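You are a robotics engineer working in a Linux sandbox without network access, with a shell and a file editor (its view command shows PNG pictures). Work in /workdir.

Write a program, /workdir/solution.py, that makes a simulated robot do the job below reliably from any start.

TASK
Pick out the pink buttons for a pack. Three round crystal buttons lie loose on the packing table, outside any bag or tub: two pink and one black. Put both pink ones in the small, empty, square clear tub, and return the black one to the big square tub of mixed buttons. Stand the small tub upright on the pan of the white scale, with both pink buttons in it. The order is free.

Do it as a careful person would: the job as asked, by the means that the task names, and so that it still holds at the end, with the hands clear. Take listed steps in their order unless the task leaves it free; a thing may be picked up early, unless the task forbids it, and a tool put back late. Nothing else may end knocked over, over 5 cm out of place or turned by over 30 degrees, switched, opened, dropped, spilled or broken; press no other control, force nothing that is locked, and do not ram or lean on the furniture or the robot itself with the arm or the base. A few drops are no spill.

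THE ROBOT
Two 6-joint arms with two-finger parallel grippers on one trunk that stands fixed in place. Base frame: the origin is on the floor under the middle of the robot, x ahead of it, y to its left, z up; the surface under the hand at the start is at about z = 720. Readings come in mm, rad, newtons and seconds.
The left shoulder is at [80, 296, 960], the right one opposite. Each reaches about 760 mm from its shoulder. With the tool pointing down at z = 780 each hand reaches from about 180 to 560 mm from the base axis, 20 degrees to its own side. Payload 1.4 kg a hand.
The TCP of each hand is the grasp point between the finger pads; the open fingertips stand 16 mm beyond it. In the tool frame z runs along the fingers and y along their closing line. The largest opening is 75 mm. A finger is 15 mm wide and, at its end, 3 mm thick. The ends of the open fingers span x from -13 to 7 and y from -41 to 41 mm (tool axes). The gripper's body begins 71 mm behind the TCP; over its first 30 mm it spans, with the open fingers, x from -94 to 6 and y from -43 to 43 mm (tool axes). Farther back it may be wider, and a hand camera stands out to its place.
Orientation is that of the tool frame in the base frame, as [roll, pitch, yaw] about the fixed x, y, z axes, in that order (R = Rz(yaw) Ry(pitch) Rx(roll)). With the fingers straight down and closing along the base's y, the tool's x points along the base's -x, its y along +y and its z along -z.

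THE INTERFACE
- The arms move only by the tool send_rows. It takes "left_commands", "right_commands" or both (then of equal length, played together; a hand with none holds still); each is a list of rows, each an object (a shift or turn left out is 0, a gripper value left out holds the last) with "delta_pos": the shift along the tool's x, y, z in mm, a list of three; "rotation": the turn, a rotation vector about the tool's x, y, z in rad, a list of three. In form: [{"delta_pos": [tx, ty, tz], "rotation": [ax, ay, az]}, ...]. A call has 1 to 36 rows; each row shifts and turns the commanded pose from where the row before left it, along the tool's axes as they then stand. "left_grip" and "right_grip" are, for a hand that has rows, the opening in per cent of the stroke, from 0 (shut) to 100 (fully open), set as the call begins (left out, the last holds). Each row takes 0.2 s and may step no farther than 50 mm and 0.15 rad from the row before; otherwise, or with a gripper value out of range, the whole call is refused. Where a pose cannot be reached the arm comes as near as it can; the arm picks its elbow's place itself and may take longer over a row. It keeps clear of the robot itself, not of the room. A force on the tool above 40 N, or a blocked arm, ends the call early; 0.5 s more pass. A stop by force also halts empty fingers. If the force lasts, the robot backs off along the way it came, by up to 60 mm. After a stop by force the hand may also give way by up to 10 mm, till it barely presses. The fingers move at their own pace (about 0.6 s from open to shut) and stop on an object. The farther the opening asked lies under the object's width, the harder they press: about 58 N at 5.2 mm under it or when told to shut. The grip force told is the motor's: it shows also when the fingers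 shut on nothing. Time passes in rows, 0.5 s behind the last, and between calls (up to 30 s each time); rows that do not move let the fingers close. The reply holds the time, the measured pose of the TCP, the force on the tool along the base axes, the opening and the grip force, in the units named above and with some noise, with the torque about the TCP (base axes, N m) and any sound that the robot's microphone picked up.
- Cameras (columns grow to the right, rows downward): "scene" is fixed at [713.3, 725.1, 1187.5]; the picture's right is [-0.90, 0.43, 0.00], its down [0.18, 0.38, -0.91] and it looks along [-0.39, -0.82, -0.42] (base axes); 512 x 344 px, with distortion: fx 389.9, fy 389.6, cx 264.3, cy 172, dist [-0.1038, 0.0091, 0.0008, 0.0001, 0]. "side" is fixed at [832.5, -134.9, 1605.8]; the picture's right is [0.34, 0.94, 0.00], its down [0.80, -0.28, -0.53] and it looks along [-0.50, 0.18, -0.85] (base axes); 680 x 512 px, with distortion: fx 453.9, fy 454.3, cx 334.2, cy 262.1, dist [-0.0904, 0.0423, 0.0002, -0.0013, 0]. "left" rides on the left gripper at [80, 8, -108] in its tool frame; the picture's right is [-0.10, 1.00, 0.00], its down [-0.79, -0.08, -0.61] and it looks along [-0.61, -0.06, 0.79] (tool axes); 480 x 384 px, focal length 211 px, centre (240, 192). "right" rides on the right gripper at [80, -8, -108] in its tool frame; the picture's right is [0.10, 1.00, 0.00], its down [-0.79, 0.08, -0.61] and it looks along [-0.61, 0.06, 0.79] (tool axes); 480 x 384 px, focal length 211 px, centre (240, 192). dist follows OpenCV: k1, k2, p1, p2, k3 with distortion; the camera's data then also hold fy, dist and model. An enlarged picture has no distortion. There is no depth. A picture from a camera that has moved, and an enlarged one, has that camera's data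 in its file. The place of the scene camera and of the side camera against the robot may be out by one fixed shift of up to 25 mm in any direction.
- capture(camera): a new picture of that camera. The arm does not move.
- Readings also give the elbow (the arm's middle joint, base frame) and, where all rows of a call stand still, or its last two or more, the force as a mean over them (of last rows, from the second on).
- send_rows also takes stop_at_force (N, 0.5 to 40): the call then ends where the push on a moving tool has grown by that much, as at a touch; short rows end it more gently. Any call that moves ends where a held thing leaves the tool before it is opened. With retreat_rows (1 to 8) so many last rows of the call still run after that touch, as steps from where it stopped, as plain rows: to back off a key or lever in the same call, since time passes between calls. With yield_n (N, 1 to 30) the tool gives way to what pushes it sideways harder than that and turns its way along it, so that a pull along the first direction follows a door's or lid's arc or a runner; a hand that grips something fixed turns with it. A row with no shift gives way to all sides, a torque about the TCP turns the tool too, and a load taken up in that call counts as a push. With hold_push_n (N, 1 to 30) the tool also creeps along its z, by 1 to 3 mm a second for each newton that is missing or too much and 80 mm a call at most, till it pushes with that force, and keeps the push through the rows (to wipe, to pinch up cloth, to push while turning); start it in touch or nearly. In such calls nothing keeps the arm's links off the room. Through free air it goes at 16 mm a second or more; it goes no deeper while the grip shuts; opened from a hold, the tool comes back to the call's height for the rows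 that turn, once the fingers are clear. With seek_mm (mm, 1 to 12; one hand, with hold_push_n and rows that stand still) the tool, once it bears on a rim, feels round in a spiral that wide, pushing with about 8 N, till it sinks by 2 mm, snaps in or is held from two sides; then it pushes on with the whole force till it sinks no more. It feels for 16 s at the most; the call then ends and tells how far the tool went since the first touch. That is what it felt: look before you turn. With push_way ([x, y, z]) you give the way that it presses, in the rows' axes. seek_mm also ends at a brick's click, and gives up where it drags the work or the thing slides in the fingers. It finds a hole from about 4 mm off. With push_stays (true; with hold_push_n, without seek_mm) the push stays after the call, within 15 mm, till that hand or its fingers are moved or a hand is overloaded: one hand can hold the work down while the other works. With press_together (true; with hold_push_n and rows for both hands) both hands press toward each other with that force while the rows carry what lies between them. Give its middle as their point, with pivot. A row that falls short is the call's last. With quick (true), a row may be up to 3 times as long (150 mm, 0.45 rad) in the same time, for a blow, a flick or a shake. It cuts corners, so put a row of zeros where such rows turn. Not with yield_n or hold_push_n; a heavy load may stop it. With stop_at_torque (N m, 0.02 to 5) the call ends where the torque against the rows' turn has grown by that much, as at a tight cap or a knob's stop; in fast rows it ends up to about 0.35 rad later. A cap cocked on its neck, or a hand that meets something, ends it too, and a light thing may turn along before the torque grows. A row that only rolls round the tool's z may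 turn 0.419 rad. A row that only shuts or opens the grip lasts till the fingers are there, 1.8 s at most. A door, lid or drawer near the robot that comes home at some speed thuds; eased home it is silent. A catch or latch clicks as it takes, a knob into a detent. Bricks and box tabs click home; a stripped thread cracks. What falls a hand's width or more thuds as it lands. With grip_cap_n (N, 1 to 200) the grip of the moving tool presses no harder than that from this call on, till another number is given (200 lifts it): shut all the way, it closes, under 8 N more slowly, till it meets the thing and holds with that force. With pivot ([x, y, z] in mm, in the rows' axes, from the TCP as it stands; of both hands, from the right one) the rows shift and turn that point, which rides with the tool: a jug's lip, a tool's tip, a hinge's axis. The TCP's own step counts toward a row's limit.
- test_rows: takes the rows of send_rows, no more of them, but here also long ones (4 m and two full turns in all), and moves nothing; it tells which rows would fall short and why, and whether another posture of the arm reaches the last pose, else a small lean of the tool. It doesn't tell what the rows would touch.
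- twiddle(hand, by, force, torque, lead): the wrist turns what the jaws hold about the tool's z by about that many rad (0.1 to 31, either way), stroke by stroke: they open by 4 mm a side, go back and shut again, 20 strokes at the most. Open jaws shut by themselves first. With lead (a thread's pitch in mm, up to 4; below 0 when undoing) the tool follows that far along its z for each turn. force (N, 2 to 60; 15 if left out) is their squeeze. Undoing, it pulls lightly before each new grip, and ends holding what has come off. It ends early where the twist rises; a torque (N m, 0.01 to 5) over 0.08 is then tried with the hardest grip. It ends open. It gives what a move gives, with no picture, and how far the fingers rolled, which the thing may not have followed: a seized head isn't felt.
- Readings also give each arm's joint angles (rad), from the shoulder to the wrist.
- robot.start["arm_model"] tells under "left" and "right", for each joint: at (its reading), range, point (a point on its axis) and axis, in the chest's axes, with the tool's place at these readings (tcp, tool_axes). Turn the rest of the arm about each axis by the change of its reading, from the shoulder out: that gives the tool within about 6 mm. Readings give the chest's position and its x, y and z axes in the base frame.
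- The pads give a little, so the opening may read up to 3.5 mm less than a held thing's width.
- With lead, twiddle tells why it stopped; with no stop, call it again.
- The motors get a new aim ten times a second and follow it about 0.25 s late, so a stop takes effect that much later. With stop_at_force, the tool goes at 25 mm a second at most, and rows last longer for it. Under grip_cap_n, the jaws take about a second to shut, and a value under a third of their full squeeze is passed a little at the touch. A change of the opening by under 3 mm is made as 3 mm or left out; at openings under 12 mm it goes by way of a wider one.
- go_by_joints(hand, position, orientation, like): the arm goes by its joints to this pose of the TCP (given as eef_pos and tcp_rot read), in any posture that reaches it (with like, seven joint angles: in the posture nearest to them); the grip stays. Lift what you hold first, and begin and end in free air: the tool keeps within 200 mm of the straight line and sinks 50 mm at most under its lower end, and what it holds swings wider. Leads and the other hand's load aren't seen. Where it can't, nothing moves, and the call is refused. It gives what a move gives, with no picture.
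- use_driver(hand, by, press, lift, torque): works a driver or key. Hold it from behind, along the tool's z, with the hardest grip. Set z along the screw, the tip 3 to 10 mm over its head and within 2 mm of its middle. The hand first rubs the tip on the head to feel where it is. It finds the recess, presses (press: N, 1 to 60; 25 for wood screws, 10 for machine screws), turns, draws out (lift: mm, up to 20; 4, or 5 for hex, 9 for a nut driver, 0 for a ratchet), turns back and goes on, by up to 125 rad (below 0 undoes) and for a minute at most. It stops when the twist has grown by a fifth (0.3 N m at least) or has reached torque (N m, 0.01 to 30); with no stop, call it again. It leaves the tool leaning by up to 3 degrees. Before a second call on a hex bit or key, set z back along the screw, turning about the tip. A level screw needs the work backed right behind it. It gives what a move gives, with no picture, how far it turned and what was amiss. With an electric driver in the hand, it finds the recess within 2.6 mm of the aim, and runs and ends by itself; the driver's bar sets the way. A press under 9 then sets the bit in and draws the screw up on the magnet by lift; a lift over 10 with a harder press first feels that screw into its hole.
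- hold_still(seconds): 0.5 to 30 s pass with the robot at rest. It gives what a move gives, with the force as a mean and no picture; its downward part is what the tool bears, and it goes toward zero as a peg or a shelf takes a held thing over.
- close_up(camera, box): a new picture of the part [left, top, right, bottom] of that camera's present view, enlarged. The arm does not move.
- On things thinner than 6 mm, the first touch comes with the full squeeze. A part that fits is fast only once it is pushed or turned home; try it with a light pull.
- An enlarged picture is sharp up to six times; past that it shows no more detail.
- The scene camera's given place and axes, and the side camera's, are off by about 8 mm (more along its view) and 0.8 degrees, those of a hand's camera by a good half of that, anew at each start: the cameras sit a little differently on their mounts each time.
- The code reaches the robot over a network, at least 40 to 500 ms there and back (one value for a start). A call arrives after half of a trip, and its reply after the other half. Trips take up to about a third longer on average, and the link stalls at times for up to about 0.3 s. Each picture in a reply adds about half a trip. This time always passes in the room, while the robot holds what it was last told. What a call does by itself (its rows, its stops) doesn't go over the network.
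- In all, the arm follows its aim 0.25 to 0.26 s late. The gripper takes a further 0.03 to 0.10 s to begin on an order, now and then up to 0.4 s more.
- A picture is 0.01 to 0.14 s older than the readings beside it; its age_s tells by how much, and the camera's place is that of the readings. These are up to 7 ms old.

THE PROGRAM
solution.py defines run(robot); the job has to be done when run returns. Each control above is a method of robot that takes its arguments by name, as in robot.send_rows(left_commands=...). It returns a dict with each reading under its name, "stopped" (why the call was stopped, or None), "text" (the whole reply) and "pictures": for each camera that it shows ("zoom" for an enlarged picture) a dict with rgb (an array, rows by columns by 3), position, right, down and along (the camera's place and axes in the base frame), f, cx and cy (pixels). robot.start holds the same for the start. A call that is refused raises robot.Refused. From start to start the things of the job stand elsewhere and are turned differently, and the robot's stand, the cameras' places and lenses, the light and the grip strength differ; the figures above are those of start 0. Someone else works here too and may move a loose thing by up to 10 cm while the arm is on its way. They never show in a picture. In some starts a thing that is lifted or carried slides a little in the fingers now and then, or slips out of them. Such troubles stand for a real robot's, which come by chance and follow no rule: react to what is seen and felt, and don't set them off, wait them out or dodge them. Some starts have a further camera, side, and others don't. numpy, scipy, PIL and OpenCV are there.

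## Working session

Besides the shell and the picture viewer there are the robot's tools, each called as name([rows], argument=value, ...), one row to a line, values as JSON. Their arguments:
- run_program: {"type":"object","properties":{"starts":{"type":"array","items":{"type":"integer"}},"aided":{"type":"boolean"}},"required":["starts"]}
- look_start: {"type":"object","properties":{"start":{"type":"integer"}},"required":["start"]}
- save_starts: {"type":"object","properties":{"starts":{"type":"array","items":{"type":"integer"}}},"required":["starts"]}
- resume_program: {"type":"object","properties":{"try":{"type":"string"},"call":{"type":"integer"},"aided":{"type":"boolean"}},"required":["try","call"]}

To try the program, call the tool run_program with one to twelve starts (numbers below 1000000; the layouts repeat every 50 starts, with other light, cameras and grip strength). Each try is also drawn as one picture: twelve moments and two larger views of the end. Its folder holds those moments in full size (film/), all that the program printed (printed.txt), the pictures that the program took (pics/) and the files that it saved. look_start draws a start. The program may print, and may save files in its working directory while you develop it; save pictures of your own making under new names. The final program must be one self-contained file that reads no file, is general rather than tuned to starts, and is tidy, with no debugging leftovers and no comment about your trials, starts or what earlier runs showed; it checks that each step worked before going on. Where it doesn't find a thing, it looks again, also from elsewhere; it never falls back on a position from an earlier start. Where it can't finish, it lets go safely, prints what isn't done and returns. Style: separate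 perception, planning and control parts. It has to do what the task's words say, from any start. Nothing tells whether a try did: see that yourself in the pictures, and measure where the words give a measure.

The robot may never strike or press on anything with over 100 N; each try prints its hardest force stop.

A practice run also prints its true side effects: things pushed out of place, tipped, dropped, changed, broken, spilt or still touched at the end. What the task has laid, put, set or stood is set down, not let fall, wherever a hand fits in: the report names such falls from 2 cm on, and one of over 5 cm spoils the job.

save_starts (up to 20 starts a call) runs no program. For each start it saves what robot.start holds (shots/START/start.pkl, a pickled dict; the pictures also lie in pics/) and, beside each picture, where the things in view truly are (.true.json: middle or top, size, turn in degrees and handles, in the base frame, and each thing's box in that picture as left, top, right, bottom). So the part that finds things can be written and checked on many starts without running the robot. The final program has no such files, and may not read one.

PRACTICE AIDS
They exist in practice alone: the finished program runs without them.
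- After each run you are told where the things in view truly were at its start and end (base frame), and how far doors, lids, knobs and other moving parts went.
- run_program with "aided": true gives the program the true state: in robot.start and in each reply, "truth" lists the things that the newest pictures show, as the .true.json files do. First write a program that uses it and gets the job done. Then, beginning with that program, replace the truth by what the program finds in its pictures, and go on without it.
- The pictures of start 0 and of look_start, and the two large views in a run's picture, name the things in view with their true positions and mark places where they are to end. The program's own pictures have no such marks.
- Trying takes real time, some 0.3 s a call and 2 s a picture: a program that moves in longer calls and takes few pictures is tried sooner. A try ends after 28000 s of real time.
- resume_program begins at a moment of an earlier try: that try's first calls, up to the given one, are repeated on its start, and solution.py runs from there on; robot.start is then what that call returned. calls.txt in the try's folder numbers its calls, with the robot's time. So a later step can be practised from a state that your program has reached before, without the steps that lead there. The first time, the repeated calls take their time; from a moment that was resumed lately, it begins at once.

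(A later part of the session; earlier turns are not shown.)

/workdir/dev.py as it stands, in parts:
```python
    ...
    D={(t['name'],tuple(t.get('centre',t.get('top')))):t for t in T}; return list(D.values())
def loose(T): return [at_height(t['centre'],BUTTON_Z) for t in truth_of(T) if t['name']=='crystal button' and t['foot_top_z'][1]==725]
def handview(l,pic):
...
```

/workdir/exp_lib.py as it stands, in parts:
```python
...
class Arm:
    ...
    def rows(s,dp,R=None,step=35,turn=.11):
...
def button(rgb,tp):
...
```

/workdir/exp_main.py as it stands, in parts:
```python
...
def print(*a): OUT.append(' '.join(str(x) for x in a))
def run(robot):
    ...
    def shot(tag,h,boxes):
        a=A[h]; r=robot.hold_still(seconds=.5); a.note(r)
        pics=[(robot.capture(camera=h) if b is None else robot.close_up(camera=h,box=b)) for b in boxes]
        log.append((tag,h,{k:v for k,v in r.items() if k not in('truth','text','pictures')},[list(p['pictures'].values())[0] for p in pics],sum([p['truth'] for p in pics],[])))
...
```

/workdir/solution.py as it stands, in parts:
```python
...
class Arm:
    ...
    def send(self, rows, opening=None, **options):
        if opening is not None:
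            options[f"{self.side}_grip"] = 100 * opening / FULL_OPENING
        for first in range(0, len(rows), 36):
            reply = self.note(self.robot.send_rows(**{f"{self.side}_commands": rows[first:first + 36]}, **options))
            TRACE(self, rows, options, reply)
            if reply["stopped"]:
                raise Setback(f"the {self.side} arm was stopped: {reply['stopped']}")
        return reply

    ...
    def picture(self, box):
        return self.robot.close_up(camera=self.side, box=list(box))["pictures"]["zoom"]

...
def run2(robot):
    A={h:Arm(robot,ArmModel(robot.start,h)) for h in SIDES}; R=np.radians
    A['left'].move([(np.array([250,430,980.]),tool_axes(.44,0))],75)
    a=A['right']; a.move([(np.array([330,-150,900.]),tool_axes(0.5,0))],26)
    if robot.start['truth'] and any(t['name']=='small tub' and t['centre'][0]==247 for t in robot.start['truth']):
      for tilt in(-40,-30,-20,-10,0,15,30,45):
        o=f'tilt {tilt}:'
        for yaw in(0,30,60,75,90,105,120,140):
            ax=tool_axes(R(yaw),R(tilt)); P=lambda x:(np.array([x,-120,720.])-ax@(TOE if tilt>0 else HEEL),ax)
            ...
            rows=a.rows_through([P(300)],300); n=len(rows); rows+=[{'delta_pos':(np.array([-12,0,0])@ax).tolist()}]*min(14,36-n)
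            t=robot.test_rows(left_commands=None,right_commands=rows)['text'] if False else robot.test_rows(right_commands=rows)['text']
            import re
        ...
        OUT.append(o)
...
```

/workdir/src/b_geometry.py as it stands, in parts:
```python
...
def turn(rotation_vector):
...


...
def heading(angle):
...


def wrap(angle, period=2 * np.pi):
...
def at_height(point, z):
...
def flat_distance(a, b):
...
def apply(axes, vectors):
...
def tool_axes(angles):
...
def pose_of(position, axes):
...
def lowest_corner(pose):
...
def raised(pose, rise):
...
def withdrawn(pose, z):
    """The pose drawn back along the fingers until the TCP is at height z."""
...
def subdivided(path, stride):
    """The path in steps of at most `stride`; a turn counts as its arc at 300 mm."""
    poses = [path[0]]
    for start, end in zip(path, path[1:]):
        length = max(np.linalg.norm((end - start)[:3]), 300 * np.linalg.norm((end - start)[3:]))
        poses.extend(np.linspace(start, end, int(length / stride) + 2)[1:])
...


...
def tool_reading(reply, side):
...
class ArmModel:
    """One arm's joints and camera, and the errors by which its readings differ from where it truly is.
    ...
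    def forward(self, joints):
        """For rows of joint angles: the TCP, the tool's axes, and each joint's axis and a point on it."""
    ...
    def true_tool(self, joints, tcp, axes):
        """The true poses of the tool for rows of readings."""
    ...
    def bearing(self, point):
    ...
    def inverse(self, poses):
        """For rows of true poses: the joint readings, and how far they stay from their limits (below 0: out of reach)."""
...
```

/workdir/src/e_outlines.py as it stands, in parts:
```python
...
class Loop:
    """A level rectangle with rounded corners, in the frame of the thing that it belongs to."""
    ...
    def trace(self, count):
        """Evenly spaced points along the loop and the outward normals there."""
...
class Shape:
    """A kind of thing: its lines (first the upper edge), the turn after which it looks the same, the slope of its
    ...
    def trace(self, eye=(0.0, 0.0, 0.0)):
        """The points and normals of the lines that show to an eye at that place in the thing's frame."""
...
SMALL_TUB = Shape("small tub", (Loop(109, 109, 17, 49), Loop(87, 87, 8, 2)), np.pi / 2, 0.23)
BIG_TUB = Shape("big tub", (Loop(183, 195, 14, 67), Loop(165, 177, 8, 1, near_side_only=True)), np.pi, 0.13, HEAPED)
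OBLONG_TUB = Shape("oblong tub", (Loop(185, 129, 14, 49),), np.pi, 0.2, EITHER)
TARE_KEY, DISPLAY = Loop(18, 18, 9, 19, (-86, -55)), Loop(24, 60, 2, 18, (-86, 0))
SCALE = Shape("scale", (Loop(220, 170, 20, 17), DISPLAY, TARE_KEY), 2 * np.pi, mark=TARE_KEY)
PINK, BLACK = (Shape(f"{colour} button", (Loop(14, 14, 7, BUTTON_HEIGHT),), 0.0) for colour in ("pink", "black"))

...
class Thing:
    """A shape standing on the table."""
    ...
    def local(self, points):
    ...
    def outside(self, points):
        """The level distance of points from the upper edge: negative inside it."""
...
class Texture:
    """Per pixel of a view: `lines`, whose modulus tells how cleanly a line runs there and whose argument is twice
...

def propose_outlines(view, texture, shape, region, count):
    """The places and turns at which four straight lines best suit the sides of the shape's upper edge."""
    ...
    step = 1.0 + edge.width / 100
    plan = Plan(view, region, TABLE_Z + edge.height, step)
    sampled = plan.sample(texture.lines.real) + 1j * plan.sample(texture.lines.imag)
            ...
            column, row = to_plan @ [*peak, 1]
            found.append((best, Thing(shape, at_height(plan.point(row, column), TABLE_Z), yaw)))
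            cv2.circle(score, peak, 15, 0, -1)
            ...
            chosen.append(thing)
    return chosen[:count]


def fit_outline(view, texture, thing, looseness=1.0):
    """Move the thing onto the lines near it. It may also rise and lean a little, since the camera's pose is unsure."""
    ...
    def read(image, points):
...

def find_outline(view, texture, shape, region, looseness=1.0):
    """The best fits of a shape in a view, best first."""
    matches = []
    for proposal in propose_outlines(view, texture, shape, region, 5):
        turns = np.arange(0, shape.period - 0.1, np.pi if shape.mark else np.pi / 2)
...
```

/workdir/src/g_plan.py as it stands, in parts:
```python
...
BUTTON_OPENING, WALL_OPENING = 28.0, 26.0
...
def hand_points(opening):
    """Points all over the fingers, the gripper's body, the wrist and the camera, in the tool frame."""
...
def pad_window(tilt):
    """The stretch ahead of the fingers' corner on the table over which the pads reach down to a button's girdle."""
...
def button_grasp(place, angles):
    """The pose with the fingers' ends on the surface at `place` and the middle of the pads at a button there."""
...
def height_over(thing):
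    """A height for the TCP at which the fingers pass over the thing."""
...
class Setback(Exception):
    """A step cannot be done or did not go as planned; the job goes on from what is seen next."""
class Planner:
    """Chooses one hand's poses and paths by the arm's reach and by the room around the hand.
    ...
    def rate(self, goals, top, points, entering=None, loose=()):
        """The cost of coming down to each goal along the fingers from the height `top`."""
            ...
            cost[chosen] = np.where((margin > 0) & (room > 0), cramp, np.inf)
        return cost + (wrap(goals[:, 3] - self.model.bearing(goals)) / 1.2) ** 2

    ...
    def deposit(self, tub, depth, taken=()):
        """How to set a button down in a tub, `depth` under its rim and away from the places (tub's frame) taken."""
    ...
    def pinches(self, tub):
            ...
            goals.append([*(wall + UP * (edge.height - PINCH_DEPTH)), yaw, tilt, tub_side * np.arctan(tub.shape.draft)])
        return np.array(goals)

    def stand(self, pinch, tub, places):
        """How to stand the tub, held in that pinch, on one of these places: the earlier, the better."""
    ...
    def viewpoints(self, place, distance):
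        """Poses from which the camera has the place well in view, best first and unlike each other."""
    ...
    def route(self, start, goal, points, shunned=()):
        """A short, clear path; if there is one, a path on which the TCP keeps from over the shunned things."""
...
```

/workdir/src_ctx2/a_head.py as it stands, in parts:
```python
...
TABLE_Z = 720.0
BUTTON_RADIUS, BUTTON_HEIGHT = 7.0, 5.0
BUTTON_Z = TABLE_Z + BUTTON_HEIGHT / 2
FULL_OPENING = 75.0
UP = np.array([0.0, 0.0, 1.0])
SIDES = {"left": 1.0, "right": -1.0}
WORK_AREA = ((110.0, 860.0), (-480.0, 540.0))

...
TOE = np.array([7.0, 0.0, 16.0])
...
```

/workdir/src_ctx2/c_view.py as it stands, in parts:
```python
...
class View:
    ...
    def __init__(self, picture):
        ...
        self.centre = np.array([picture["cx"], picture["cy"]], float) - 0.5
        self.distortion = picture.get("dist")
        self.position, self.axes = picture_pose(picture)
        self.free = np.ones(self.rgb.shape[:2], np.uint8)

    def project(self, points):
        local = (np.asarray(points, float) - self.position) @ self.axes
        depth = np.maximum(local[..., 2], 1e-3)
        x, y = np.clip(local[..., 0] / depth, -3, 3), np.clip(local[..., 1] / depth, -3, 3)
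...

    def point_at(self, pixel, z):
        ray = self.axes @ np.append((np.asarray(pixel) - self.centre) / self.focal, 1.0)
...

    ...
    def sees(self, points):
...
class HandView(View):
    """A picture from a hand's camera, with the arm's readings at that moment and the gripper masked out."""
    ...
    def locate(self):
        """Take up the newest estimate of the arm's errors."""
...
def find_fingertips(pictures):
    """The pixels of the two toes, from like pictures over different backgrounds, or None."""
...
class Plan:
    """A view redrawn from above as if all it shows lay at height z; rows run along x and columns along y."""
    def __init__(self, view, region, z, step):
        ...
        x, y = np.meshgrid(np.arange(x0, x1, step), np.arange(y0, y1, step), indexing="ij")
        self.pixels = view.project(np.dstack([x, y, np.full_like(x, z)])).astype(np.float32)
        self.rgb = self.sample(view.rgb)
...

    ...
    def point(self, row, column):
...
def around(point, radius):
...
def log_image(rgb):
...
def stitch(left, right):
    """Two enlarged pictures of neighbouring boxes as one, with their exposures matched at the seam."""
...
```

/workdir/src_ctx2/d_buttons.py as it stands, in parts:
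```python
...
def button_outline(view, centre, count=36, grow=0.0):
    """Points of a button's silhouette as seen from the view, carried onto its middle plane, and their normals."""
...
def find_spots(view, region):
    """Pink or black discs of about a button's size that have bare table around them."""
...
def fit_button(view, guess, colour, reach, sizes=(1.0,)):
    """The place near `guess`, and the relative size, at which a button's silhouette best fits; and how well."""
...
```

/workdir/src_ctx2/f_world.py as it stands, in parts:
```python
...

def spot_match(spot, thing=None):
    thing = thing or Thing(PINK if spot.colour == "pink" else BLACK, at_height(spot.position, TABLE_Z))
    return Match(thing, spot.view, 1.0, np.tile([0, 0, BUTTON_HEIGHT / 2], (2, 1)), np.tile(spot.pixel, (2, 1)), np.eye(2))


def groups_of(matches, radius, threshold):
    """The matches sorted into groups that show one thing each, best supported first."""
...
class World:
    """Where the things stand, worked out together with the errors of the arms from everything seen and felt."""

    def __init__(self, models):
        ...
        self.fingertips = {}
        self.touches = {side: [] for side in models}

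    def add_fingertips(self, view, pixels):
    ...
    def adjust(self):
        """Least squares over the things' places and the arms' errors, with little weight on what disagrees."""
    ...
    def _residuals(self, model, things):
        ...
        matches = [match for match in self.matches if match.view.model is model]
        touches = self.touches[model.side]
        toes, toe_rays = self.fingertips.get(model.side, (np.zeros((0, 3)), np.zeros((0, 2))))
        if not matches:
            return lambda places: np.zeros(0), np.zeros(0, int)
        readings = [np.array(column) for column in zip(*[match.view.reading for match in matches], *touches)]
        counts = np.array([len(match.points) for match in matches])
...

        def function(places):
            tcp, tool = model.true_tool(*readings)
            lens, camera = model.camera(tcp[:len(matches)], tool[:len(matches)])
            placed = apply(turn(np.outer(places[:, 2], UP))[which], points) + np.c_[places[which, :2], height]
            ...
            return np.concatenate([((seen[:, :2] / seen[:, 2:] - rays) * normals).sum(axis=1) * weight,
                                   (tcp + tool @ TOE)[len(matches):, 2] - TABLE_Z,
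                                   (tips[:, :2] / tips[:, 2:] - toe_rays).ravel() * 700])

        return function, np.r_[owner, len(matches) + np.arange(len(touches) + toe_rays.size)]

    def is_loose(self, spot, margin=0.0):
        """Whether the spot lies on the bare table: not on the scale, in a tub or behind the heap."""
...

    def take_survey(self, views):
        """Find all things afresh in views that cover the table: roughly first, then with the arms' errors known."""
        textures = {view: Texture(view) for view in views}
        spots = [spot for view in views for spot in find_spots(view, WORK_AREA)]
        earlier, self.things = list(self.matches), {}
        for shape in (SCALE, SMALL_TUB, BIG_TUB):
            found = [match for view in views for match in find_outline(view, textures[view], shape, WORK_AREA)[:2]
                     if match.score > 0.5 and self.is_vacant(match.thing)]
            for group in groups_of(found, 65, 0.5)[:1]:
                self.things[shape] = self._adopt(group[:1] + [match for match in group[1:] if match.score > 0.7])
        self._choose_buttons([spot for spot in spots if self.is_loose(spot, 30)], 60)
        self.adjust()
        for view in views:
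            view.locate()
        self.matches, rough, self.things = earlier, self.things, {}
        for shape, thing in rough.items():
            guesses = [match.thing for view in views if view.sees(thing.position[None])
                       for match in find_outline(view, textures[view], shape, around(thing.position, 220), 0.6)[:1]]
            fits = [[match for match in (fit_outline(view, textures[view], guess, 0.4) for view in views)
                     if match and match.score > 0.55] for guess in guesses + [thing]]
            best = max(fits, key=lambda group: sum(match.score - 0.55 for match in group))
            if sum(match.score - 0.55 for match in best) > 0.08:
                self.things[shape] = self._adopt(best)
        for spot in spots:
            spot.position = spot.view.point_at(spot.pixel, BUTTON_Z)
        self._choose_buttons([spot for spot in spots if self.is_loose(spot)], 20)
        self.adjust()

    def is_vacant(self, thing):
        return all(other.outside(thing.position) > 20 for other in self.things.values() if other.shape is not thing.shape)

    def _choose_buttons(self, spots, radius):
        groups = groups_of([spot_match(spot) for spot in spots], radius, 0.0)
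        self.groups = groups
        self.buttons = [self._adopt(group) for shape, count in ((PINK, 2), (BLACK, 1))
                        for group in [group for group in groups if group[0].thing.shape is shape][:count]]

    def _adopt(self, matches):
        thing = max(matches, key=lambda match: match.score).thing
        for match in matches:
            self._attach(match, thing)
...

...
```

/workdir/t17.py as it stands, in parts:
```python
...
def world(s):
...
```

```bash
cd /workdir && python - <<'E'
p='src/b_geometry.py'; s=open(p).read()
s=s.replace("a turn counts as its arc at 300 mm","a turn counts as its arc at 360 mm").replace("300 * np.linalg.norm((end - start)[3:])","360 * np.linalg.norm((end - start)[3:])")
open(p,'w').write(s)

p='src/c_view.py'; s=open(p).read()
s=s.replace('''        self.pixels = view.project(np.dstack([x, y, np.full_like(x, z)])).astype(np.float32)''','''        self.points = np.dstack([x, y, np.full_like(x, z)])
        self.pixels = view.project(self.points).astype(np.float32)''')
s=s.replace('''        self.distortion = picture.get("dist")
''','')
a=s.index("        depth = np.maximum(local[..., 2], 1e-3)"); b=s.index("    def point_at")
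s=s[:a]+'''        return np.clip(local[..., :2] / np.maximum(local[..., 2:], 1e-3), -3, 3) * self.focal + self.centre

'''+s[b:]
open(p,'w').write(s)

p='src/d_buttons.py'; s=open(p).read()
s=s.rstrip()+'''


def pinks_in(view, tub):
    """The places, in the tub's frame, of the pink buttons on its floor."""
    plan = Plan(view, around(tub.position, 75), tub.position[2] + BUTTON_HEIGHT, 0.5)
    floor = (tub.outside(plan.points) < -4) & plan.valid
    image = log_image(cv2.GaussianBlur(plan.rgb, (0, 0), 1.5))
    redness = image[..., 0] - image[..., 1]
    redness -= np.median(redness[floor])
    mask = floor & (redness > max(0.09, 0.35 * np.percentile(redness[floor], 99)))
    mask = cv2.morphologyEx(mask.astype(np.uint8), cv2.MORPH_CLOSE, np.ones((9, 9), np.uint8))
    _, _, stats, centres = cv2.connectedComponentsWithStats(mask)
    one = cv2.contourArea(button_outline(view, tub.position)[0][:, :2].astype(np.float32)) / plan.step ** 2
    return [tub.local(plan.point(row, column)) for area, (column, row) in zip(stats[1:, cv2.CC_STAT_AREA], centres[1:])
            for _ in range(int(area / one + 0.55))]


'''
open(p,'w').write(s)

p='src/e_outlines.py'; s=open(p).read()
s=s.replace("def propose_outlines(view, texture, shape, region, count):","def propose_outlines(view, texture, shape, region, ground):")
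s=s.replace("plan = Plan(view, region, TABLE_Z + edge.height, step)","plan = Plan(view, region, ground + edge.height, step)")
s=s.replace("at_height(plan.point(row, column), TABLE_Z), yaw)","at_height(plan.point(row, column), ground), yaw)").replace("return chosen[:count]","return chosen[:5]")
s=s.replace("def find_outline(view, texture, shape, region, looseness=1.0):","def find_outline(view, texture, shape, region, looseness=1.0, ground=TABLE_Z):").replace("propose_outlines(view, texture, shape, region, 5)","propose_outlines(view, texture, shape, region, ground)")
s=s.replace('''SCALE = Shape("scale"''','''PAN_CENTRE = np.array([18.0, 0.0, 18.0])
SCALE = Shape("scale"''')
s=s.replace('''PINK, BLACK = (Shape(f"{colour} button", (Loop(14, 14, 7, BUTTON_HEIGHT),), 0.0) for colour in ("pink", "black"))''','''BUTTONS = {colour: Shape(colour, (Loop(14, 14, 7, BUTTON_HEIGHT),), np.pi) for colour in ("pink", "black")}''')
open(p,'w').write(s)

p='src/f_world.py'; s=open(p).read()
s=s.replace('''def spot_match(spot, thing=None):
    thing = thing or Thing(PINK if spot.colour == "pink" else BLACK, at_height(spot.position, TABLE_Z))''','''def spot_match(spot):
    thing = Thing(BUTTONS[spot.colour], at_height(spot.position, TABLE_Z))''')
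s=s.replace("        self.touches = {side: [] for side in models}\n","").replace("from everything seen and felt","from all that is seen")
s=s.replace("        touches = self.touches[model.side]\n","").replace("zip(*[match.view.reading for match in matches], *touches)","zip(*[match.view.reading for match in matches])")
s=s.replace('''            tcp, tool = model.true_tool(*readings)
            lens, camera = model.camera(tcp[:len(matches)], tool[:len(matches)])''','''            lens, camera = model.camera(*model.true_tool(*readings))''')
s=s.replace("                                   (tcp + tool @ TOE)[len(matches):, 2] - TABLE_Z,\n","").replace("np.arange(len(touches) + toe_rays.size)","np.arange(toe_rays.size)")
a=s.index("    def take_survey"); b=s.index("    def _adopt")
s=s[:a]+'''    def take_survey(self, views):
        """Find all things afresh in views that cover the table: roughly first, then with the arms' errors known."""
        textures = {view: Texture(view) for view in views}
        spots = [spot for view in views for spot in find_spots(view, WORK_AREA)]
        self.matches, self.things = [], {}
        for shape in (SCALE, SMALL_TUB, BIG_TUB):
            found = [match for view in views for match in find_outline(view, textures[view], shape, WORK_AREA)[:2]
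                     if match.score > 0.5 and self._is_vacant(match.thing)]
            for group in groups_of(found, 65, 0.5)[:1]:
                self.things[shape] = self._adopt(group[:1] + [match for match in group[1:] if match.score > 0.7])
        self._choose_buttons([spot for spot in spots if self.is_loose(spot, 30)], 60)
        self.adjust()
        for view in views:
            view.locate()
        self.matches, rough, self.things = [], self.things, {}
        for shape in (SCALE, SMALL_TUB, BIG_TUB, OBLONG_TUB):
            region = around(rough[shape].position, 220) if shape in rough else WORK_AREA
            guesses = [match.thing for view in views if shape not in rough or view.sees(rough[shape].position[None])
                       for match in find_outline(view, textures[view], shape, region, 0.6)[:2]]
            fits = [[match for match in (fit_outline(view, textures[view], guess, 0.4) for view in views)
                     if match and match.score > 0.5] for guess in guesses if self._is_vacant(guess)]
            best = max(fits, key=lambda group: sum(match.score - 0.5 for match in group), default=[])
            if sum(match.score - 0.5 for match in best) > 0.15:
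                self.things[shape] = self._adopt(best)
        for spot in spots:
            spot.position = spot.view.point_at(spot.pixel, BUTTON_Z)
        self._choose_buttons([spot for spot in spots if self.is_loose(spot)], 20)
        self.adjust()

    def sight(self, view, thing):
        """Find a thing again near its last place and take over where this view has it; False if it does not show."""
        if thing in self.buttons:
            found = [spot_match(spot) for spot in find_spots(view, around(thing.position, 160))
                     if spot.colour == thing.shape.name and self.is_loose(spot)
                     and all(other is thing or flat_distance(spot.position, other.position) > 16 for other in self.buttons)]
            found.sort(key=lambda match: flat_distance(match.thing.position, thing.position))
        else:
            texture = Texture(view)
            found = [match for match in [fit_outline(view, texture, thing, 0.6)] if match and match.score > 0.55]
            if not found or found[0].score < 0.7:
                rivals = find_outline(view, texture, thing.shape, around(thing.position, 240), 0.6, thing.position[2])
                found += [match for match in rivals if match.score > 0.62]
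            found.sort(key=lambda match: -match.score)
        if found:
            thing.position = found[0].thing.position
            thing.yaw += wrap(found[0].thing.yaw - thing.yaw, thing.shape.period)
        return bool(found)

    def _is_vacant(self, thing):
        return all(other.outside(thing.position) > 40 for other in self.things.values())

    def _choose_buttons(self, spots, radius):
        groups = groups_of([spot_match(spot) for spot in spots], radius, 0.0)
        self.buttons = [self._adopt(group) for colour, count in (("pink", 2), ("black", 1))
                        for group in [group for group in groups if group[0].thing.shape.name == colour][:count]]

'''+s[b:]
open(p,'w').write(s)

p='src/a_head.py'; s=open(p).read()
s=s.replace("(-480.0, 540.0)","(-480.0, 720.0)")
open(p,'w').write(s)

p='src/g_plan.py'; s=open(p).read()
s=s.replace("        return cost + (wrap(goals[:, 3] - self.model.bearing(goals)) / 1.2) ** 2","""        stretch = np.linalg.norm(goals[:, :2] - self.model.points[0, :2], axis=1)
        return cost + (wrap(goals[:, 3] - self.model.bearing(goals)) / 1.2) ** 2 + ((stretch - 300) / 250) ** 2""")
s=s.replace("        return np.array(goals)\n","        return np.array([goal for goal in goals if abs(goal[3]) < 2.8])\n")
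open(p,'w').write(s)
E
cat > src/m_arm.py <<'E'


# ======================================================================================================
# Control
# ======================================================================================================

class Arm:
    """Moves one arm to true poses and takes its pictures.

    The joints are soft and stick, so each is aimed past its goal by as much as it now lags, and by its slack when it
    has to turn round.
    """
    SLACK = np.array([0.006, 0.015, 0.008, 0.007, 0.009, 0.005])

    def __init__(self, robot, model, world):
        self.robot, self.model, self.side = robot, model, model.side
        self.plan = Planner(model, world)
        self.note(robot.start)
        self.aim, self.sense = self.joints, np.zeros(6)
        self.asked_opening = FULL_OPENING

    def note(self, reply):
        self.joints = np.array(reply[f"{self.side}_joint angles"], float)[self.model.used]
        self.reading = tool_reading(reply, self.side)
        self.opening = reply[f"{self.side}_width"]

    @property
    def pose(self):
        tcp, axes = self.model.true_tool(self.joints[None], *(part[None] for part in self.reading))
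        return pose_of(tcp[0], axes[0])

    def send(self, rows, **options):
        for first in range(0, len(rows), 36):
            try:
                reply = self.robot.send_rows(**{f"{self.side}_commands": rows[first:first + 36]}, **options)
            except self.robot.Refused as refusal:
                raise Setback(f"a move of the {self.side} arm was refused: {refusal}")
            self.note(reply)
            if reply["stopped"]:
                self.aim, self.sense = self.joints, np.zeros(6)
                raise Setback(f"the {self.side} arm was stopped: {reply['stopped']}")

    def aim_through(self, aims):
        """Command these joint angles one after the other."""
        poses = np.array([pose_of(*tool) for tool in zip(*self.model.forward(np.array([self.aim, *aims]))[:2])])
        poses[:, 3] = np.unwrap(poses[:, 3])
        poses = subdivided(poses, 45.0)
        axes = tool_axes(poses[:, 3:])
        into_tool = axes[:-1].transpose(0, 2, 1)
        shifts, turns = apply(into_tool, np.diff(poses[:, :3], axis=0)), Rotation.from_matrix(into_tool @ axes[1:])
        self.send([{"delta_pos": shift.tolist(), "rotation": rotation.tolist()}
                   for shift, rotation in zip(shifts, turns.as_rotvec())])
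        self.aim = aims[-1]

    def go(self, path, stride=32.0, within=None):
        """Go through the poses and, if asked, correct until the last is met that closely."""
        joints = self.model.inverse(subdivided([self.pose, *path], stride))[0]
        sag, aims = np.clip(self.aim - self.joints - self.sense * self.SLACK / 2, -0.08, 0.08), []
        for goal, step in zip(joints[1:], np.diff(joints, axis=0)):
            self.sense = np.where(np.abs(step) > 0.0015, np.sign(step), self.sense)
            aims.append(self.joints + goal - joints[0] + sag + self.sense * self.SLACK / 2)
        self.aim_through(aims)
        for _ in range(5 if within else 0):
            if np.linalg.norm((self.pose - path[-1])[:3]) < within:
                return
            self.go(path[-1:], stride)
        if within and np.linalg.norm((self.pose - path[-1])[:3]) > within + 15:
            raise Setback(f"the {self.side} arm falls short of its goal")

    def lower(self, goal):
        """Go straight down to the goal in short steps; True if the hand comes to bear on something before that."""
        missed, light_aim = 0.0, self.aim
        while self.pose[2] > goal[2] + 0.7:
            height = self.pose[2] - goal[2]
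            step = min(3.5, height + 1.0)
            self.go([raised(goal, height - step)])
            sunk = goal[2] + height - self.pose[2]
            if sunk > 0.3 * step:
                missed, light_aim = 0.0, self.aim
            else:
                missed += step - sunk
            if missed > 8:
                self.aim_through([light_aim])
                return True
        return False

    def grip(self, opening, force=20.0):
        """Open or shut the jaws where the hand stands."""
        if opening != self.asked_opening:
            self.asked_opening = opening
            self.send([{"delta_pos": [0.0, 0.0, 0.0]}] * (2 if opening else 5), grip_cap_n=force,
                      **{f"{self.side}_grip": 100 * opening / FULL_OPENING})

    def picture(self, box):
        return self.robot.close_up(camera=self.side, box=[int(edge) for edge in box])["pictures"]["zoom"]

    def view(self, picture):
        return HandView(picture, self.model, self.joints, self.opening)

    def look(self):
        """The half of the camera's view that the gripper leaves free, twice enlarged."""
        return self.view(stitch(self.picture((0, 0, 240, 192)), self.picture((240, 0, 480, 192))))

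    def look_past_fingers(self):
        return self.view(self.picture((50, 0, 430, 304)))

    def look_at_toes(self):
        return self.view(self.picture((170, 95, 310, 207)))
E
cat > src/n_job.py <<'E'


# Poses of the left hand, in mm and degrees; the right hand's are their mirror images.
PARKED = (250, 430, 980, 25, 0)
SWEEPS = (((270, 220, 990, 0, 0), (330, 110, 980, -50, 12), (480, 130, 940, -28, 36), (440, 170, 1000, -10, 28),
           (350, 190, 1000, 0, 15), (420, 300, 970, 22, 32)),
          ((270, 300, 930, -10, 0), (280, 120, 930, -30, 0), (380, 40, 910, -45, 18), (520, 200, 900, -10, 30),
           (420, 230, 910, -15, 12), (400, 360, 920, 10, 20)))
HOVER_Z = TABLE_Z + 95
BUTTON_WIDTHS = (9.0, 16.0)


def mirrored(entry, side):
    x, y, z, yaw, tilt = entry
    return np.array([x, y * SIDES[side], z, np.radians(yaw) * SIDES[side], np.radians(tilt), 0.0])


class Job:
    """The steps of the job. Each looks before it acts and checks what it has done."""

    def __init__(self, robot):
        self.world = World({side: ArmModel(robot.start, side) for side in SIDES})
        self.arms = [Arm(robot, model, self.world) for model in self.world.models.values()]
        self.parked = set()
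        self.failed_grasps = []
        self.packed = []
        self.returned = self.weighed = False

    # ---- Moving about --------------------------------------------------------------------------------

    def park(self, arm):
        if arm not in self.parked:
            arm.go(arm.plan.route(arm.pose, mirrored(PARKED, arm.side), hand_points(arm.opening)))
            self.parked.add(arm)

    def travel(self, arm, goal, within=6.0, load=None, shunned=()):
        """Take the hand to a pose in free air, with the other one out of the way."""
        for other in self.arms:
            if other is not arm:
                self.park(other)
        self.parked.discard(arm)
        points = hand_points(arm.opening) if load is None else np.vstack([hand_points(arm.opening), load])
        arm.go(arm.plan.route(arm.pose, goal, points, shunned), 32.0 if arm.asked_opening else 20.0, within)

    def rise(self, arm, z):
        if arm.pose[2] < z:
            arm.go([withdrawn(arm.pose, z)], 20.0, within=8.0)

    # ---- Looking -------------------------------------------------------------------------------------

    def sweep(self, entries):
        views = []
        for arm in self.arms:
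            arm.grip(FULL_OPENING)
            toes = []
            for entry in entries:
                self.travel(arm, mirrored(entry, arm.side), within=None)
                views.append(arm.look())
                if arm.side not in self.world.fingertips:
                    toes.append(arm.picture((160, 110, 320, 238)))
                    pixels = find_fingertips(toes) if len(toes) > 2 else None
                    if pixels is not None:
                        self.world.add_fingertips(arm.view(toes[-1]), pixels)
        return views

    def survey(self):
        views = []
        for entries in SWEEPS:
            views += self.sweep(entries)
            self.world.take_survey(views)
            if len(self.world.buttons) == 3 and all(shape in self.world.things for shape in (SMALL_TUB, BIG_TUB, SCALE)):
                return

    def inspect(self, arm, thing):
        """Look at a thing from above, from several sides if need be; gives the view that shows it."""
        for distance in (290, 360):
            for pose in arm.plan.viewpoints(thing.position, distance)[:2]:
                self.travel(arm, pose, within=None)
                view = arm.look()
                if self.world.sight(view, thing):
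                    return view
        raise Setback(f"the {thing.shape.name} is not where it was")

    def come_over(self, arm, thing, choose, top, **travel):
        """Bring the hand over the goal that `choose` gives for the thing, until a look shows the thing still there."""
        for _ in range(4):
            cost, goal = choose()
            if cost == np.inf:
                raise Setback(f"the {arm.side} hand cannot get at the {thing.shape.name}")
            self.travel(arm, withdrawn(goal, top), **travel)
            before = Thing(thing.shape, thing.position, thing.yaw)
            if not self.world.sight(arm.look_past_fingers(), thing):
                self.inspect(arm, thing)
            elif flat_distance(before.position, thing.position) < 20 and abs(thing.yaw - before.yaw) < 0.15:
                return np.r_[thing.place(before.local(goal[:3])), goal[3] + thing.yaw - before.yaw, goal[4:]]
        raise Setback(f"the {thing.shape.name} does not show from near by")

    # ---- Buttons -------------------------------------------------------------------------------------

    def holds_button(self, arm):
        return arm.asked_opening == 0 and BUTTON_WIDTHS[0] < arm.opening < BUTTON_WIDTHS[1]

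    def straddle(self, arm, button, angles):
        """Feel for the table beside the button, and correct until a picture shows the button between the pads."""
        place, floor = button.position, TABLE_Z - 18
        arm.go([raised(button_grasp(place, angles), 22)], 20.0)
        for _ in range(5):
            arm.lower(button_grasp(at_height(place, floor), angles))
            pose = arm.pose
            corner = lowest_corner(pose)
            floor = corner[2] if floor < TABLE_Z - 17 else min(floor, corner[2])
            seen, size, score = fit_button(arm.look_at_toes(), at_height(corner, floor + BUTTON_HEIGHT / 2)
                                           + 3 * heading(pose[3]), button.shape.name, 16.0, (0.9, 1.0, 1.1))
            if score < 0.45:
                raise Setback(f"the {button.shape.name} button does not show between the fingers")
            ahead, aside, _ = (seen - corner) @ turn(UP * pose[3])
            near, far = pad_window(pose[4])
            NOTE('straddle', corner=corner - button.position, floor=floor, ahead=ahead, aside=aside, window=(near, far), size=size, score=score, angles=np.degrees(pose[3:] - angles))
            if abs(ahead - (near + far) / 2) < 0.3 * (far - near) and abs(aside) < 4:
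                return
            place = seen
            arm.go([raised(pose, 9)])
        raise Setback(f"the fingers do not settle beside the {button.shape.name} button")

    def pick(self, button):
        arm = min(self.arms, key=lambda arm: arm.plan.pick(button, self.failed_grasps)[0])
        arm.grip(BUTTON_OPENING)
        self.inspect(arm, button)
        goal = self.come_over(arm, button, lambda: arm.plan.pick(button, self.failed_grasps), HOVER_Z)
        self.failed_grasps.append(goal)
        self.straddle(arm, button, goal[3:])
        arm.grip(0.0)
        if not self.holds_button(arm):
            raise Setback(f"the fingers missed the {button.shape.name} button")
        arm.go([raised(arm.pose, 12)], 10.0)
        self.rise(arm, HOVER_Z)
        self.failed_grasps.pop()
        self.world.buttons.remove(button)
        return arm

    def set_down(self, arm, tub, depth, taken=()):
        """Lower the button into a tub until it bears, about `depth` under the rim, and let go."""
        others = [thing for thing in self.world.things.values() if thing is not tub]
        goal = self.come_over(arm, tub, lambda: arm.plan.deposit(tub, depth, taken), height_over(tub), shunned=others)
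        arm.go([withdrawn(goal, height_over(tub))], within=3.0)
        arm.go([withdrawn(goal, goal[2] + 22)], 15.0)
        arm.lower(raised(goal, -20))
        NOTE('set_down', corner=tub.local(lowest_corner(arm.pose)), opening=arm.opening)
        if not self.holds_button(arm):
            raise Setback("the button has left the fingers")
        arm.grip(BUTTON_OPENING - 4)
        self.rise(arm, height_over(tub))

    def loose_button(self, colour):
        return [button for button in self.world.buttons if button.shape.name == colour][0]

    def pack_pink(self):
        tub = self.world.things[SMALL_TUB]
        arm = self.pick(self.loose_button("pink"))
        self.set_down(arm, tub, 47, self.packed)
        self.packed = pinks_in(self.inspect(arm, tub), tub)
        NOTE('packed', places=np.array(self.packed))

    def return_black(self):
        arm = self.pick(self.loose_button("black"))
        self.set_down(arm, self.world.things[BIG_TUB], 38)
        self.returned = True

    # ---- The small tub -------------------------------------------------------------------------------

    def weigh(self):
        tub, scale, arm = self.world.things[SMALL_TUB], self.world.things[SCALE], self.arms[1]
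        arm.grip(WALL_OPENING)
        self.inspect(arm, scale)
        self.inspect(arm, tub)

        def choose():
            pinches = arm.plan.pinches(tub)
            cost = arm.plan.rate(pinches, height_over(tub), hand_points(WALL_OPENING), tub) + np.abs(pinches[:, 4]) / 0.4
            for index in np.flatnonzero(cost < np.inf):
                cost[index] += arm.plan.stand(pinches[index], tub, [scale.place(PAN_CENTRE)])[0]
            return cost.min(), pinches[cost.argmin()]

        pinch = self.come_over(arm, tub, choose, height_over(tub))
        arm.go([withdrawn(pinch, height_over(tub))], within=2.5)
        arm.go([pinch], 12.0, within=3.0)
        arm.look_past_fingers()
        arm.grip(0.0, 15.0)
        arm.look_past_fingers()
        pinch = np.r_[arm.pose[:3], pinch[3:]]
        load = (tub.place(tub.shape.trace()[0]) - pinch[:3]) @ tool_axes(pinch[3:])
        goal = arm.plan.stand(pinch, tub, [scale.place(PAN_CENTRE)])[1]
        del self.world.things[SMALL_TUB]
        arm.go([raised(pinch, 42)], 10.0, within=5.0)
        NOTE('lifted', opening=arm.opening)
        arm.look_past_fingers()
        self.travel(arm, raised(goal, 26), 4.0, load)
        arm.look_past_fingers()
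        arm.lower(raised(goal, -20))
        NOTE('stood', off=arm.pose - goal)
        arm.look_past_fingers()
        arm.grip(WALL_OPENING)
        tub.position, tub.yaw = scale.place(PAN_CENTRE), goal[3]
        self.rise(arm, height_over(tub))
        self.world.things[SMALL_TUB] = tub
        self.packed = pinks_in(self.inspect(arm, tub), tub)
        NOTE('weighed', at=scale.local(tub.position), places=np.array(self.packed))


def run(robot):
    job = Job(robot)
    job.survey()
    for step in (job.pack_pink, job.pack_pink, job.return_black, job.weigh):
        try:
            step()
        except Setback as setback:
            print(setback)
            for arm in job.arms:
                arm.grip(BUTTON_OPENING)
                job.rise(arm, HOVER_Z + 20)
    for arm in job.arms:
        job.park(arm)
E
cat > dbg.py <<'E'


# ---- development wrapper
import pickle, traceback, time as _time
np.set_printoptions(precision=1, suppress=True, linewidth=200)
OUT, VIEWS, CALLS, TRUTH = [], [], [0], {}
def _fmt(v):
    if isinstance(v, (float, np.floating)): return f'{v:.2f}'
    if isinstance(v, tuple): return str(np.array(v))
    return str(v).replace('\n', '')
def NOTE(tag, **kw): OUT.append(f'[{CALLS[0]}] {tag} ' + ' '.join(f'{k}={_fmt(v)}' for k, v in kw.items()))
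def _deg(p): return np.r_[p[:3], np.degrees(p[3:])]
def _wrap(cls, name, after):
    old = getattr(cls, name)
    def new(self, *a, **k):
        r = old(self, *a, **k); after(self, r, *a, **k); return r
    setattr(cls, name, new)
def _view(arm, v, picture):
    VIEWS.append(dict(side=arm.side, picture=picture, joints=arm.joints, opening=arm.opening, errors=arm.model.errors.copy(), call=CALLS[0],
                      things={t.shape.name: (t.position.copy(), t.yaw) for t in list(arm.plan.world.things.values())},
                      buttons=[(b.shape.name, b.position.copy()) for b in arm.plan.world.buttons], truth=dict(TRUTH)))
    v.number = len(VIEWS) - 1
_wrap(Arm, 'view', _view)
_go = Arm.go
def _go2(self, path, stride=32.0, within=None):
    z = self.pose
    NOTE('  go', side=self.side[0], n=len(path), to=_deg(path[-1]), d=np.linalg.norm((path[-1] - z)[:3]), miss_before=_deg(z - getattr(self, '_last', z)))
    self._last = path[-1]
    _go(self, path, stride, within)
Arm.go = _go2
_wrap(Arm, 'grip', lambda arm, r, *a, **k: NOTE('grip', side=arm.side[0], asked=a, width=arm.opening))
_wrap(Arm, 'lower', lambda arm, r, goal: NOTE('lower', touched=r, off=_deg(arm.pose - goal)))
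_sight = World.sight
def _sight2(self, view, thing, *a, **k):
    p, y = thing.position.copy(), thing.yaw; r = _sight(self, view, thing, *a, **k)
    NOTE('sight', view=view.number, thing=thing.shape.name, ok=r, at=thing.position, moved=thing.position - p, turned=np.degrees(thing.yaw - y)); return r
World.sight = _sight2
_wrap(World, 'take_survey', lambda w, r, *a, **k: NOTE('survey', **{f'{i}{t.shape.name}': np.r_[t.position[:2], np.degrees(t.yaw), sum(m.thing is t for m in w.matches)].round() for i, t in enumerate([*w.things.values(), *w.buttons])}))
_init = Setback.__init__
def _init2(self, *a): NOTE('SETBACK', why=a[0]); _init(self, *a)
Setback.__init__ = _init2
class _Robot:
    def __init__(self, r): self._r = r
    def __getattr__(self, n):
        f = getattr(self._r, n)
        if n not in ('send_rows', 'close_up', 'capture', 'test_rows', 'hold_still'): return f
        def g(**k):
            r = f(**k); CALLS[0] += 1
            for t in r.get('truth') or []:
                if t['name'] != 'lilac crystal button': TRUTH[t['name'] + (str(t['centre']) if t['name'] == 'crystal button' else '')] = (CALLS[0], t)
            if n == 'send_rows' and ('fall' in r['text'] or 'sound' in r['text']): NOTE('TEXT', text=[l for l in r['text'].split('\n') if 'fall' in l or 'sound' in l])
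            return r
        return g
_run = run
def run(robot):
    t = _time.time()
    try: _run(_Robot(robot))
    except Exception: OUT.append(traceback.format_exc()); print(traceback.format_exc()[-300:])
    finally:
        NOTE('end', real=_time.time() - t)
        open('out.txt', 'w').write('\n'.join(OUT) + '\n'); pickle.dump((robot.start, VIEWS), open('views.pkl', 'wb'))
E
cat > build.sh <<'E'
#!/bin/sh
cd /workdir; if [ "$1" = final ]; then cat src/[a-z]_*.py | grep -v '^ *NOTE(' > solution.py; else cat src/[a-z]_*.py dbg.py > solution.py; fi; python -m py_compile solution.py && wc -l solution.py
E
chmod +x build.sh; ./build.sh
```

```text
1366 solution.py
```

run_program(starts=[0,2], aided=true)

```text
start 0: the program ran to its end; ended at 250 s after 200 calls; force stops 0; side effects: none; picture: runs/011_start0/film.png
truly, at the start (base frame, mm): crystal button middle [464.0, 252.0, 723.0], turned -145.0 degrees; small tub middle [290.0, 104.0, 745.0], turned -99.0 degrees; crystal button middle [312.0, -59.0, 723.0], turned -150.0 degrees; button scale pan top [578.0, -180.0, 738.0], turned -90.0 degrees; crystal button middle [608.0, 242.0, 723.0], turned 158.0 degrees; square tub middle [545.0, 80.0, 754.0], turned 7.0 degrees; button scale tare button middle [474.0, -235.0, 739.0], slid to -0.0 (shut 0.0, open 2.0); lilac crystal button middle [653.0, 287.0, 723.0], turned -6.0 degrees; button scale middle [560.0, -180.0, 729.0], turned -90.0 degrees; lilac crystal button middle [664.0, 261.0, 723.0], turned 26.0 degrees; lilac crystal button middle [666.0, 280.0, 723.0], turned 4.0 degrees; lilac crystal button middle [584.0, 474.0, 729.0], turned 42.0 degrees; lilac crystal button middle [575.0, 484.0, 728.0], turned 84.0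 degrees; lilac crystal button middle [667.0, 296.0, 723.0], turned -76.0 degrees; lilac crystal button middle [678.0, 268.0, 723.0], turned 86.0 degrees; lilac crystal button middle [574.0, 499.0, 728.0], turned 55.0 degrees
truly, at the end (base frame, mm): crystal button middle [292.0, 115.0, 727.0], turned -179.0 degrees; small tub middle [290.0, 104.0, 745.0], turned -99.0 degrees; crystal button middle [276.0, 94.0, 727.0], turned -130.0 degrees; button scale pan top [578.0, -180.0, 738.0], turned -90.0 degrees; crystal button middle [507.0, 73.0, 732.0], turned 175.0 degrees; square tub middle [545.0, 80.0, 754.0], turned 7.0 degrees; button scale tare button middle [474.0, -235.0, 739.0], slid to -0.0 (shut 0.0, open 2.0); lilac crystal button middle [575.0, 484.0, 728.0], turned 84.0 degrees; lilac crystal button middle [574.0, 499.0, 728.0], turned 55.0 degrees; lilac crystal button middle [584.0, 474.0, 729.0], turned 42.0 degrees; crystal button middle [573.0, 534.0, 727.0], turned -24.0 degrees; lilac crystal button middle [589.0, 487.0, 729.0], turned -66.0 degrees; crystal button middle [574.0, 549.0, 727.0], turned -37.0 degrees; lilac crystal button middle [588.0, 500.0, 730.0], turned 84.0 degrees; narrow zip bag of seven lilac buttons middle [604.0, 488.0, 735.0], its own corners [[557.0, 511.0, 730.0], [560.0, 459.0, 729.0], [653.0, 464.0, 738.0], [649.0, 517.0, 739.0]], 100% lying open; lilac crystal button middle [572.0, 584.0, 728.0], turned -72.0 degrees
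truly, parts that move: button scale tare button slides from 0 (shut) to 2 (open) mm: -0 at the start, -0 to -0 on the way, -0 at the end
the small tub does not show from near by

start 2: the program ran to its end; ended at 234 s after 184 calls; force stops 0; side effects: none; picture: runs/011_start2/film.png
truly, at the start (base frame, mm): crystal button middle [390.0, 339.0, 723.0], turned -144.0 degrees; small tub middle [273.0, 132.0, 745.0], turned -147.0 degrees; crystal button middle [403.0, -29.0, 723.0], turned 7.0 degrees; button scale pan top [528.0, -180.0, 738.0], turned -90.0 degrees; crystal button middle [567.0, 340.0, 723.0], turned 36.0 degrees; square tub middle [613.0, 64.0, 754.0], turned -178.0 degrees; button scale tare button middle [424.0, -235.0, 739.0], slid to -0.0 (shut 0.0, open 2.0); button scale middle [510.0, -180.0, 729.0], turned -90.0 degrees; lilac crystal button middle [534.0, 474.0, 729.0], turned 42.0 degrees; lilac crystal button middle [525.0, 484.0, 728.0], turned 84.0 degrees; lilac crystal button middle [603.0, 287.0, 723.0], turned -6.0 degrees; lilac crystal button middle [524.0, 499.0, 728.0], turned 55.0 degrees; lilac crystal button middle [548.0, 476.0, 732.0], turned -13.0 degrees; lilac crystal button middle [539.0, 487.0, 729.0], turned -66.0 degrees; lilac crystal button middle [614.0, 261.0, 723.0], turned 26.0 degrees; lilac crystal button middle [616.0, 280.0, 723.0], turned 4.0 degrees
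truly, at the end (base frame, mm): crystal button middle [390.0, 339.0, 723.0], turned -144.0 degrees; small tub middle [276.0, 132.0, 745.0], turned -147.0 degrees; crystal button middle [278.0, 133.0, 727.0], turned 31.0 degrees; button scale pan top [528.0, -180.0, 738.0], turned -90.0 degrees; crystal button middle [553.0, 141.0, 730.0], turned -73.0 degrees; square tub middle [591.0, 85.0, 754.0], turned -177.0 degrees; lilac crystal button middle [614.0, 261.0, 723.0], turned 26.0 degrees; lilac crystal button middle [603.0, 287.0, 723.0], turned -6.0 degrees; lilac crystal button middle [628.0, 268.0, 723.0], turned 86.0 degrees; lilac crystal button middle [616.0, 280.0, 723.0], turned 4.0 degrees; lilac crystal button middle [617.0, 296.0, 723.0], turned -76.0 degrees; small zip bag middle [634.0, 287.0, 724.0], its own corners [[582.0, 296.0, 725.0], [606.0, 242.0, 725.0], [687.0, 277.0, 722.0], [662.0, 332.0, 721.0]], 100% lying open; lilac crystal button middle [646.0, 275.0, 723.0], turned -28.0 degrees; lilac crystal button middle [636.0, 287.0, 723.0], turned -86.0 degrees; lilac crystal button middle [631.0, 301.0, 723.0], turned -36.0 degrees; narrow zip bag middle [631.0, 425.0, 722.0], its own corners [[591.0, 455.0, 721.0], [587.0, 400.0, 722.0], [667.0, 395.0, 723.0], [671.0, 450.0, 721.0]], 100% lying open
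truly, parts that move: button scale tare button slides from 0 (shut) to 2 (open) mm: -0 at the start, -0 to -0 on the way, -0 at the end
the pink is not where it was
the left arm falls short of its goal
^^^^^^^^^^^^^^^^^^^^^^^^
  File "solution.py", line 1334, in _go2
    _go(self, path, stride, within)
    ~~~^^^^^^^^^^^^^^^^^^^^^^^^^^^^
  File "solution.py", line 1043, in go
    raise Setback(f"the {self.side} arm falls short of its goal")
<run_path>.Setback: the left arm falls short of its goal
```

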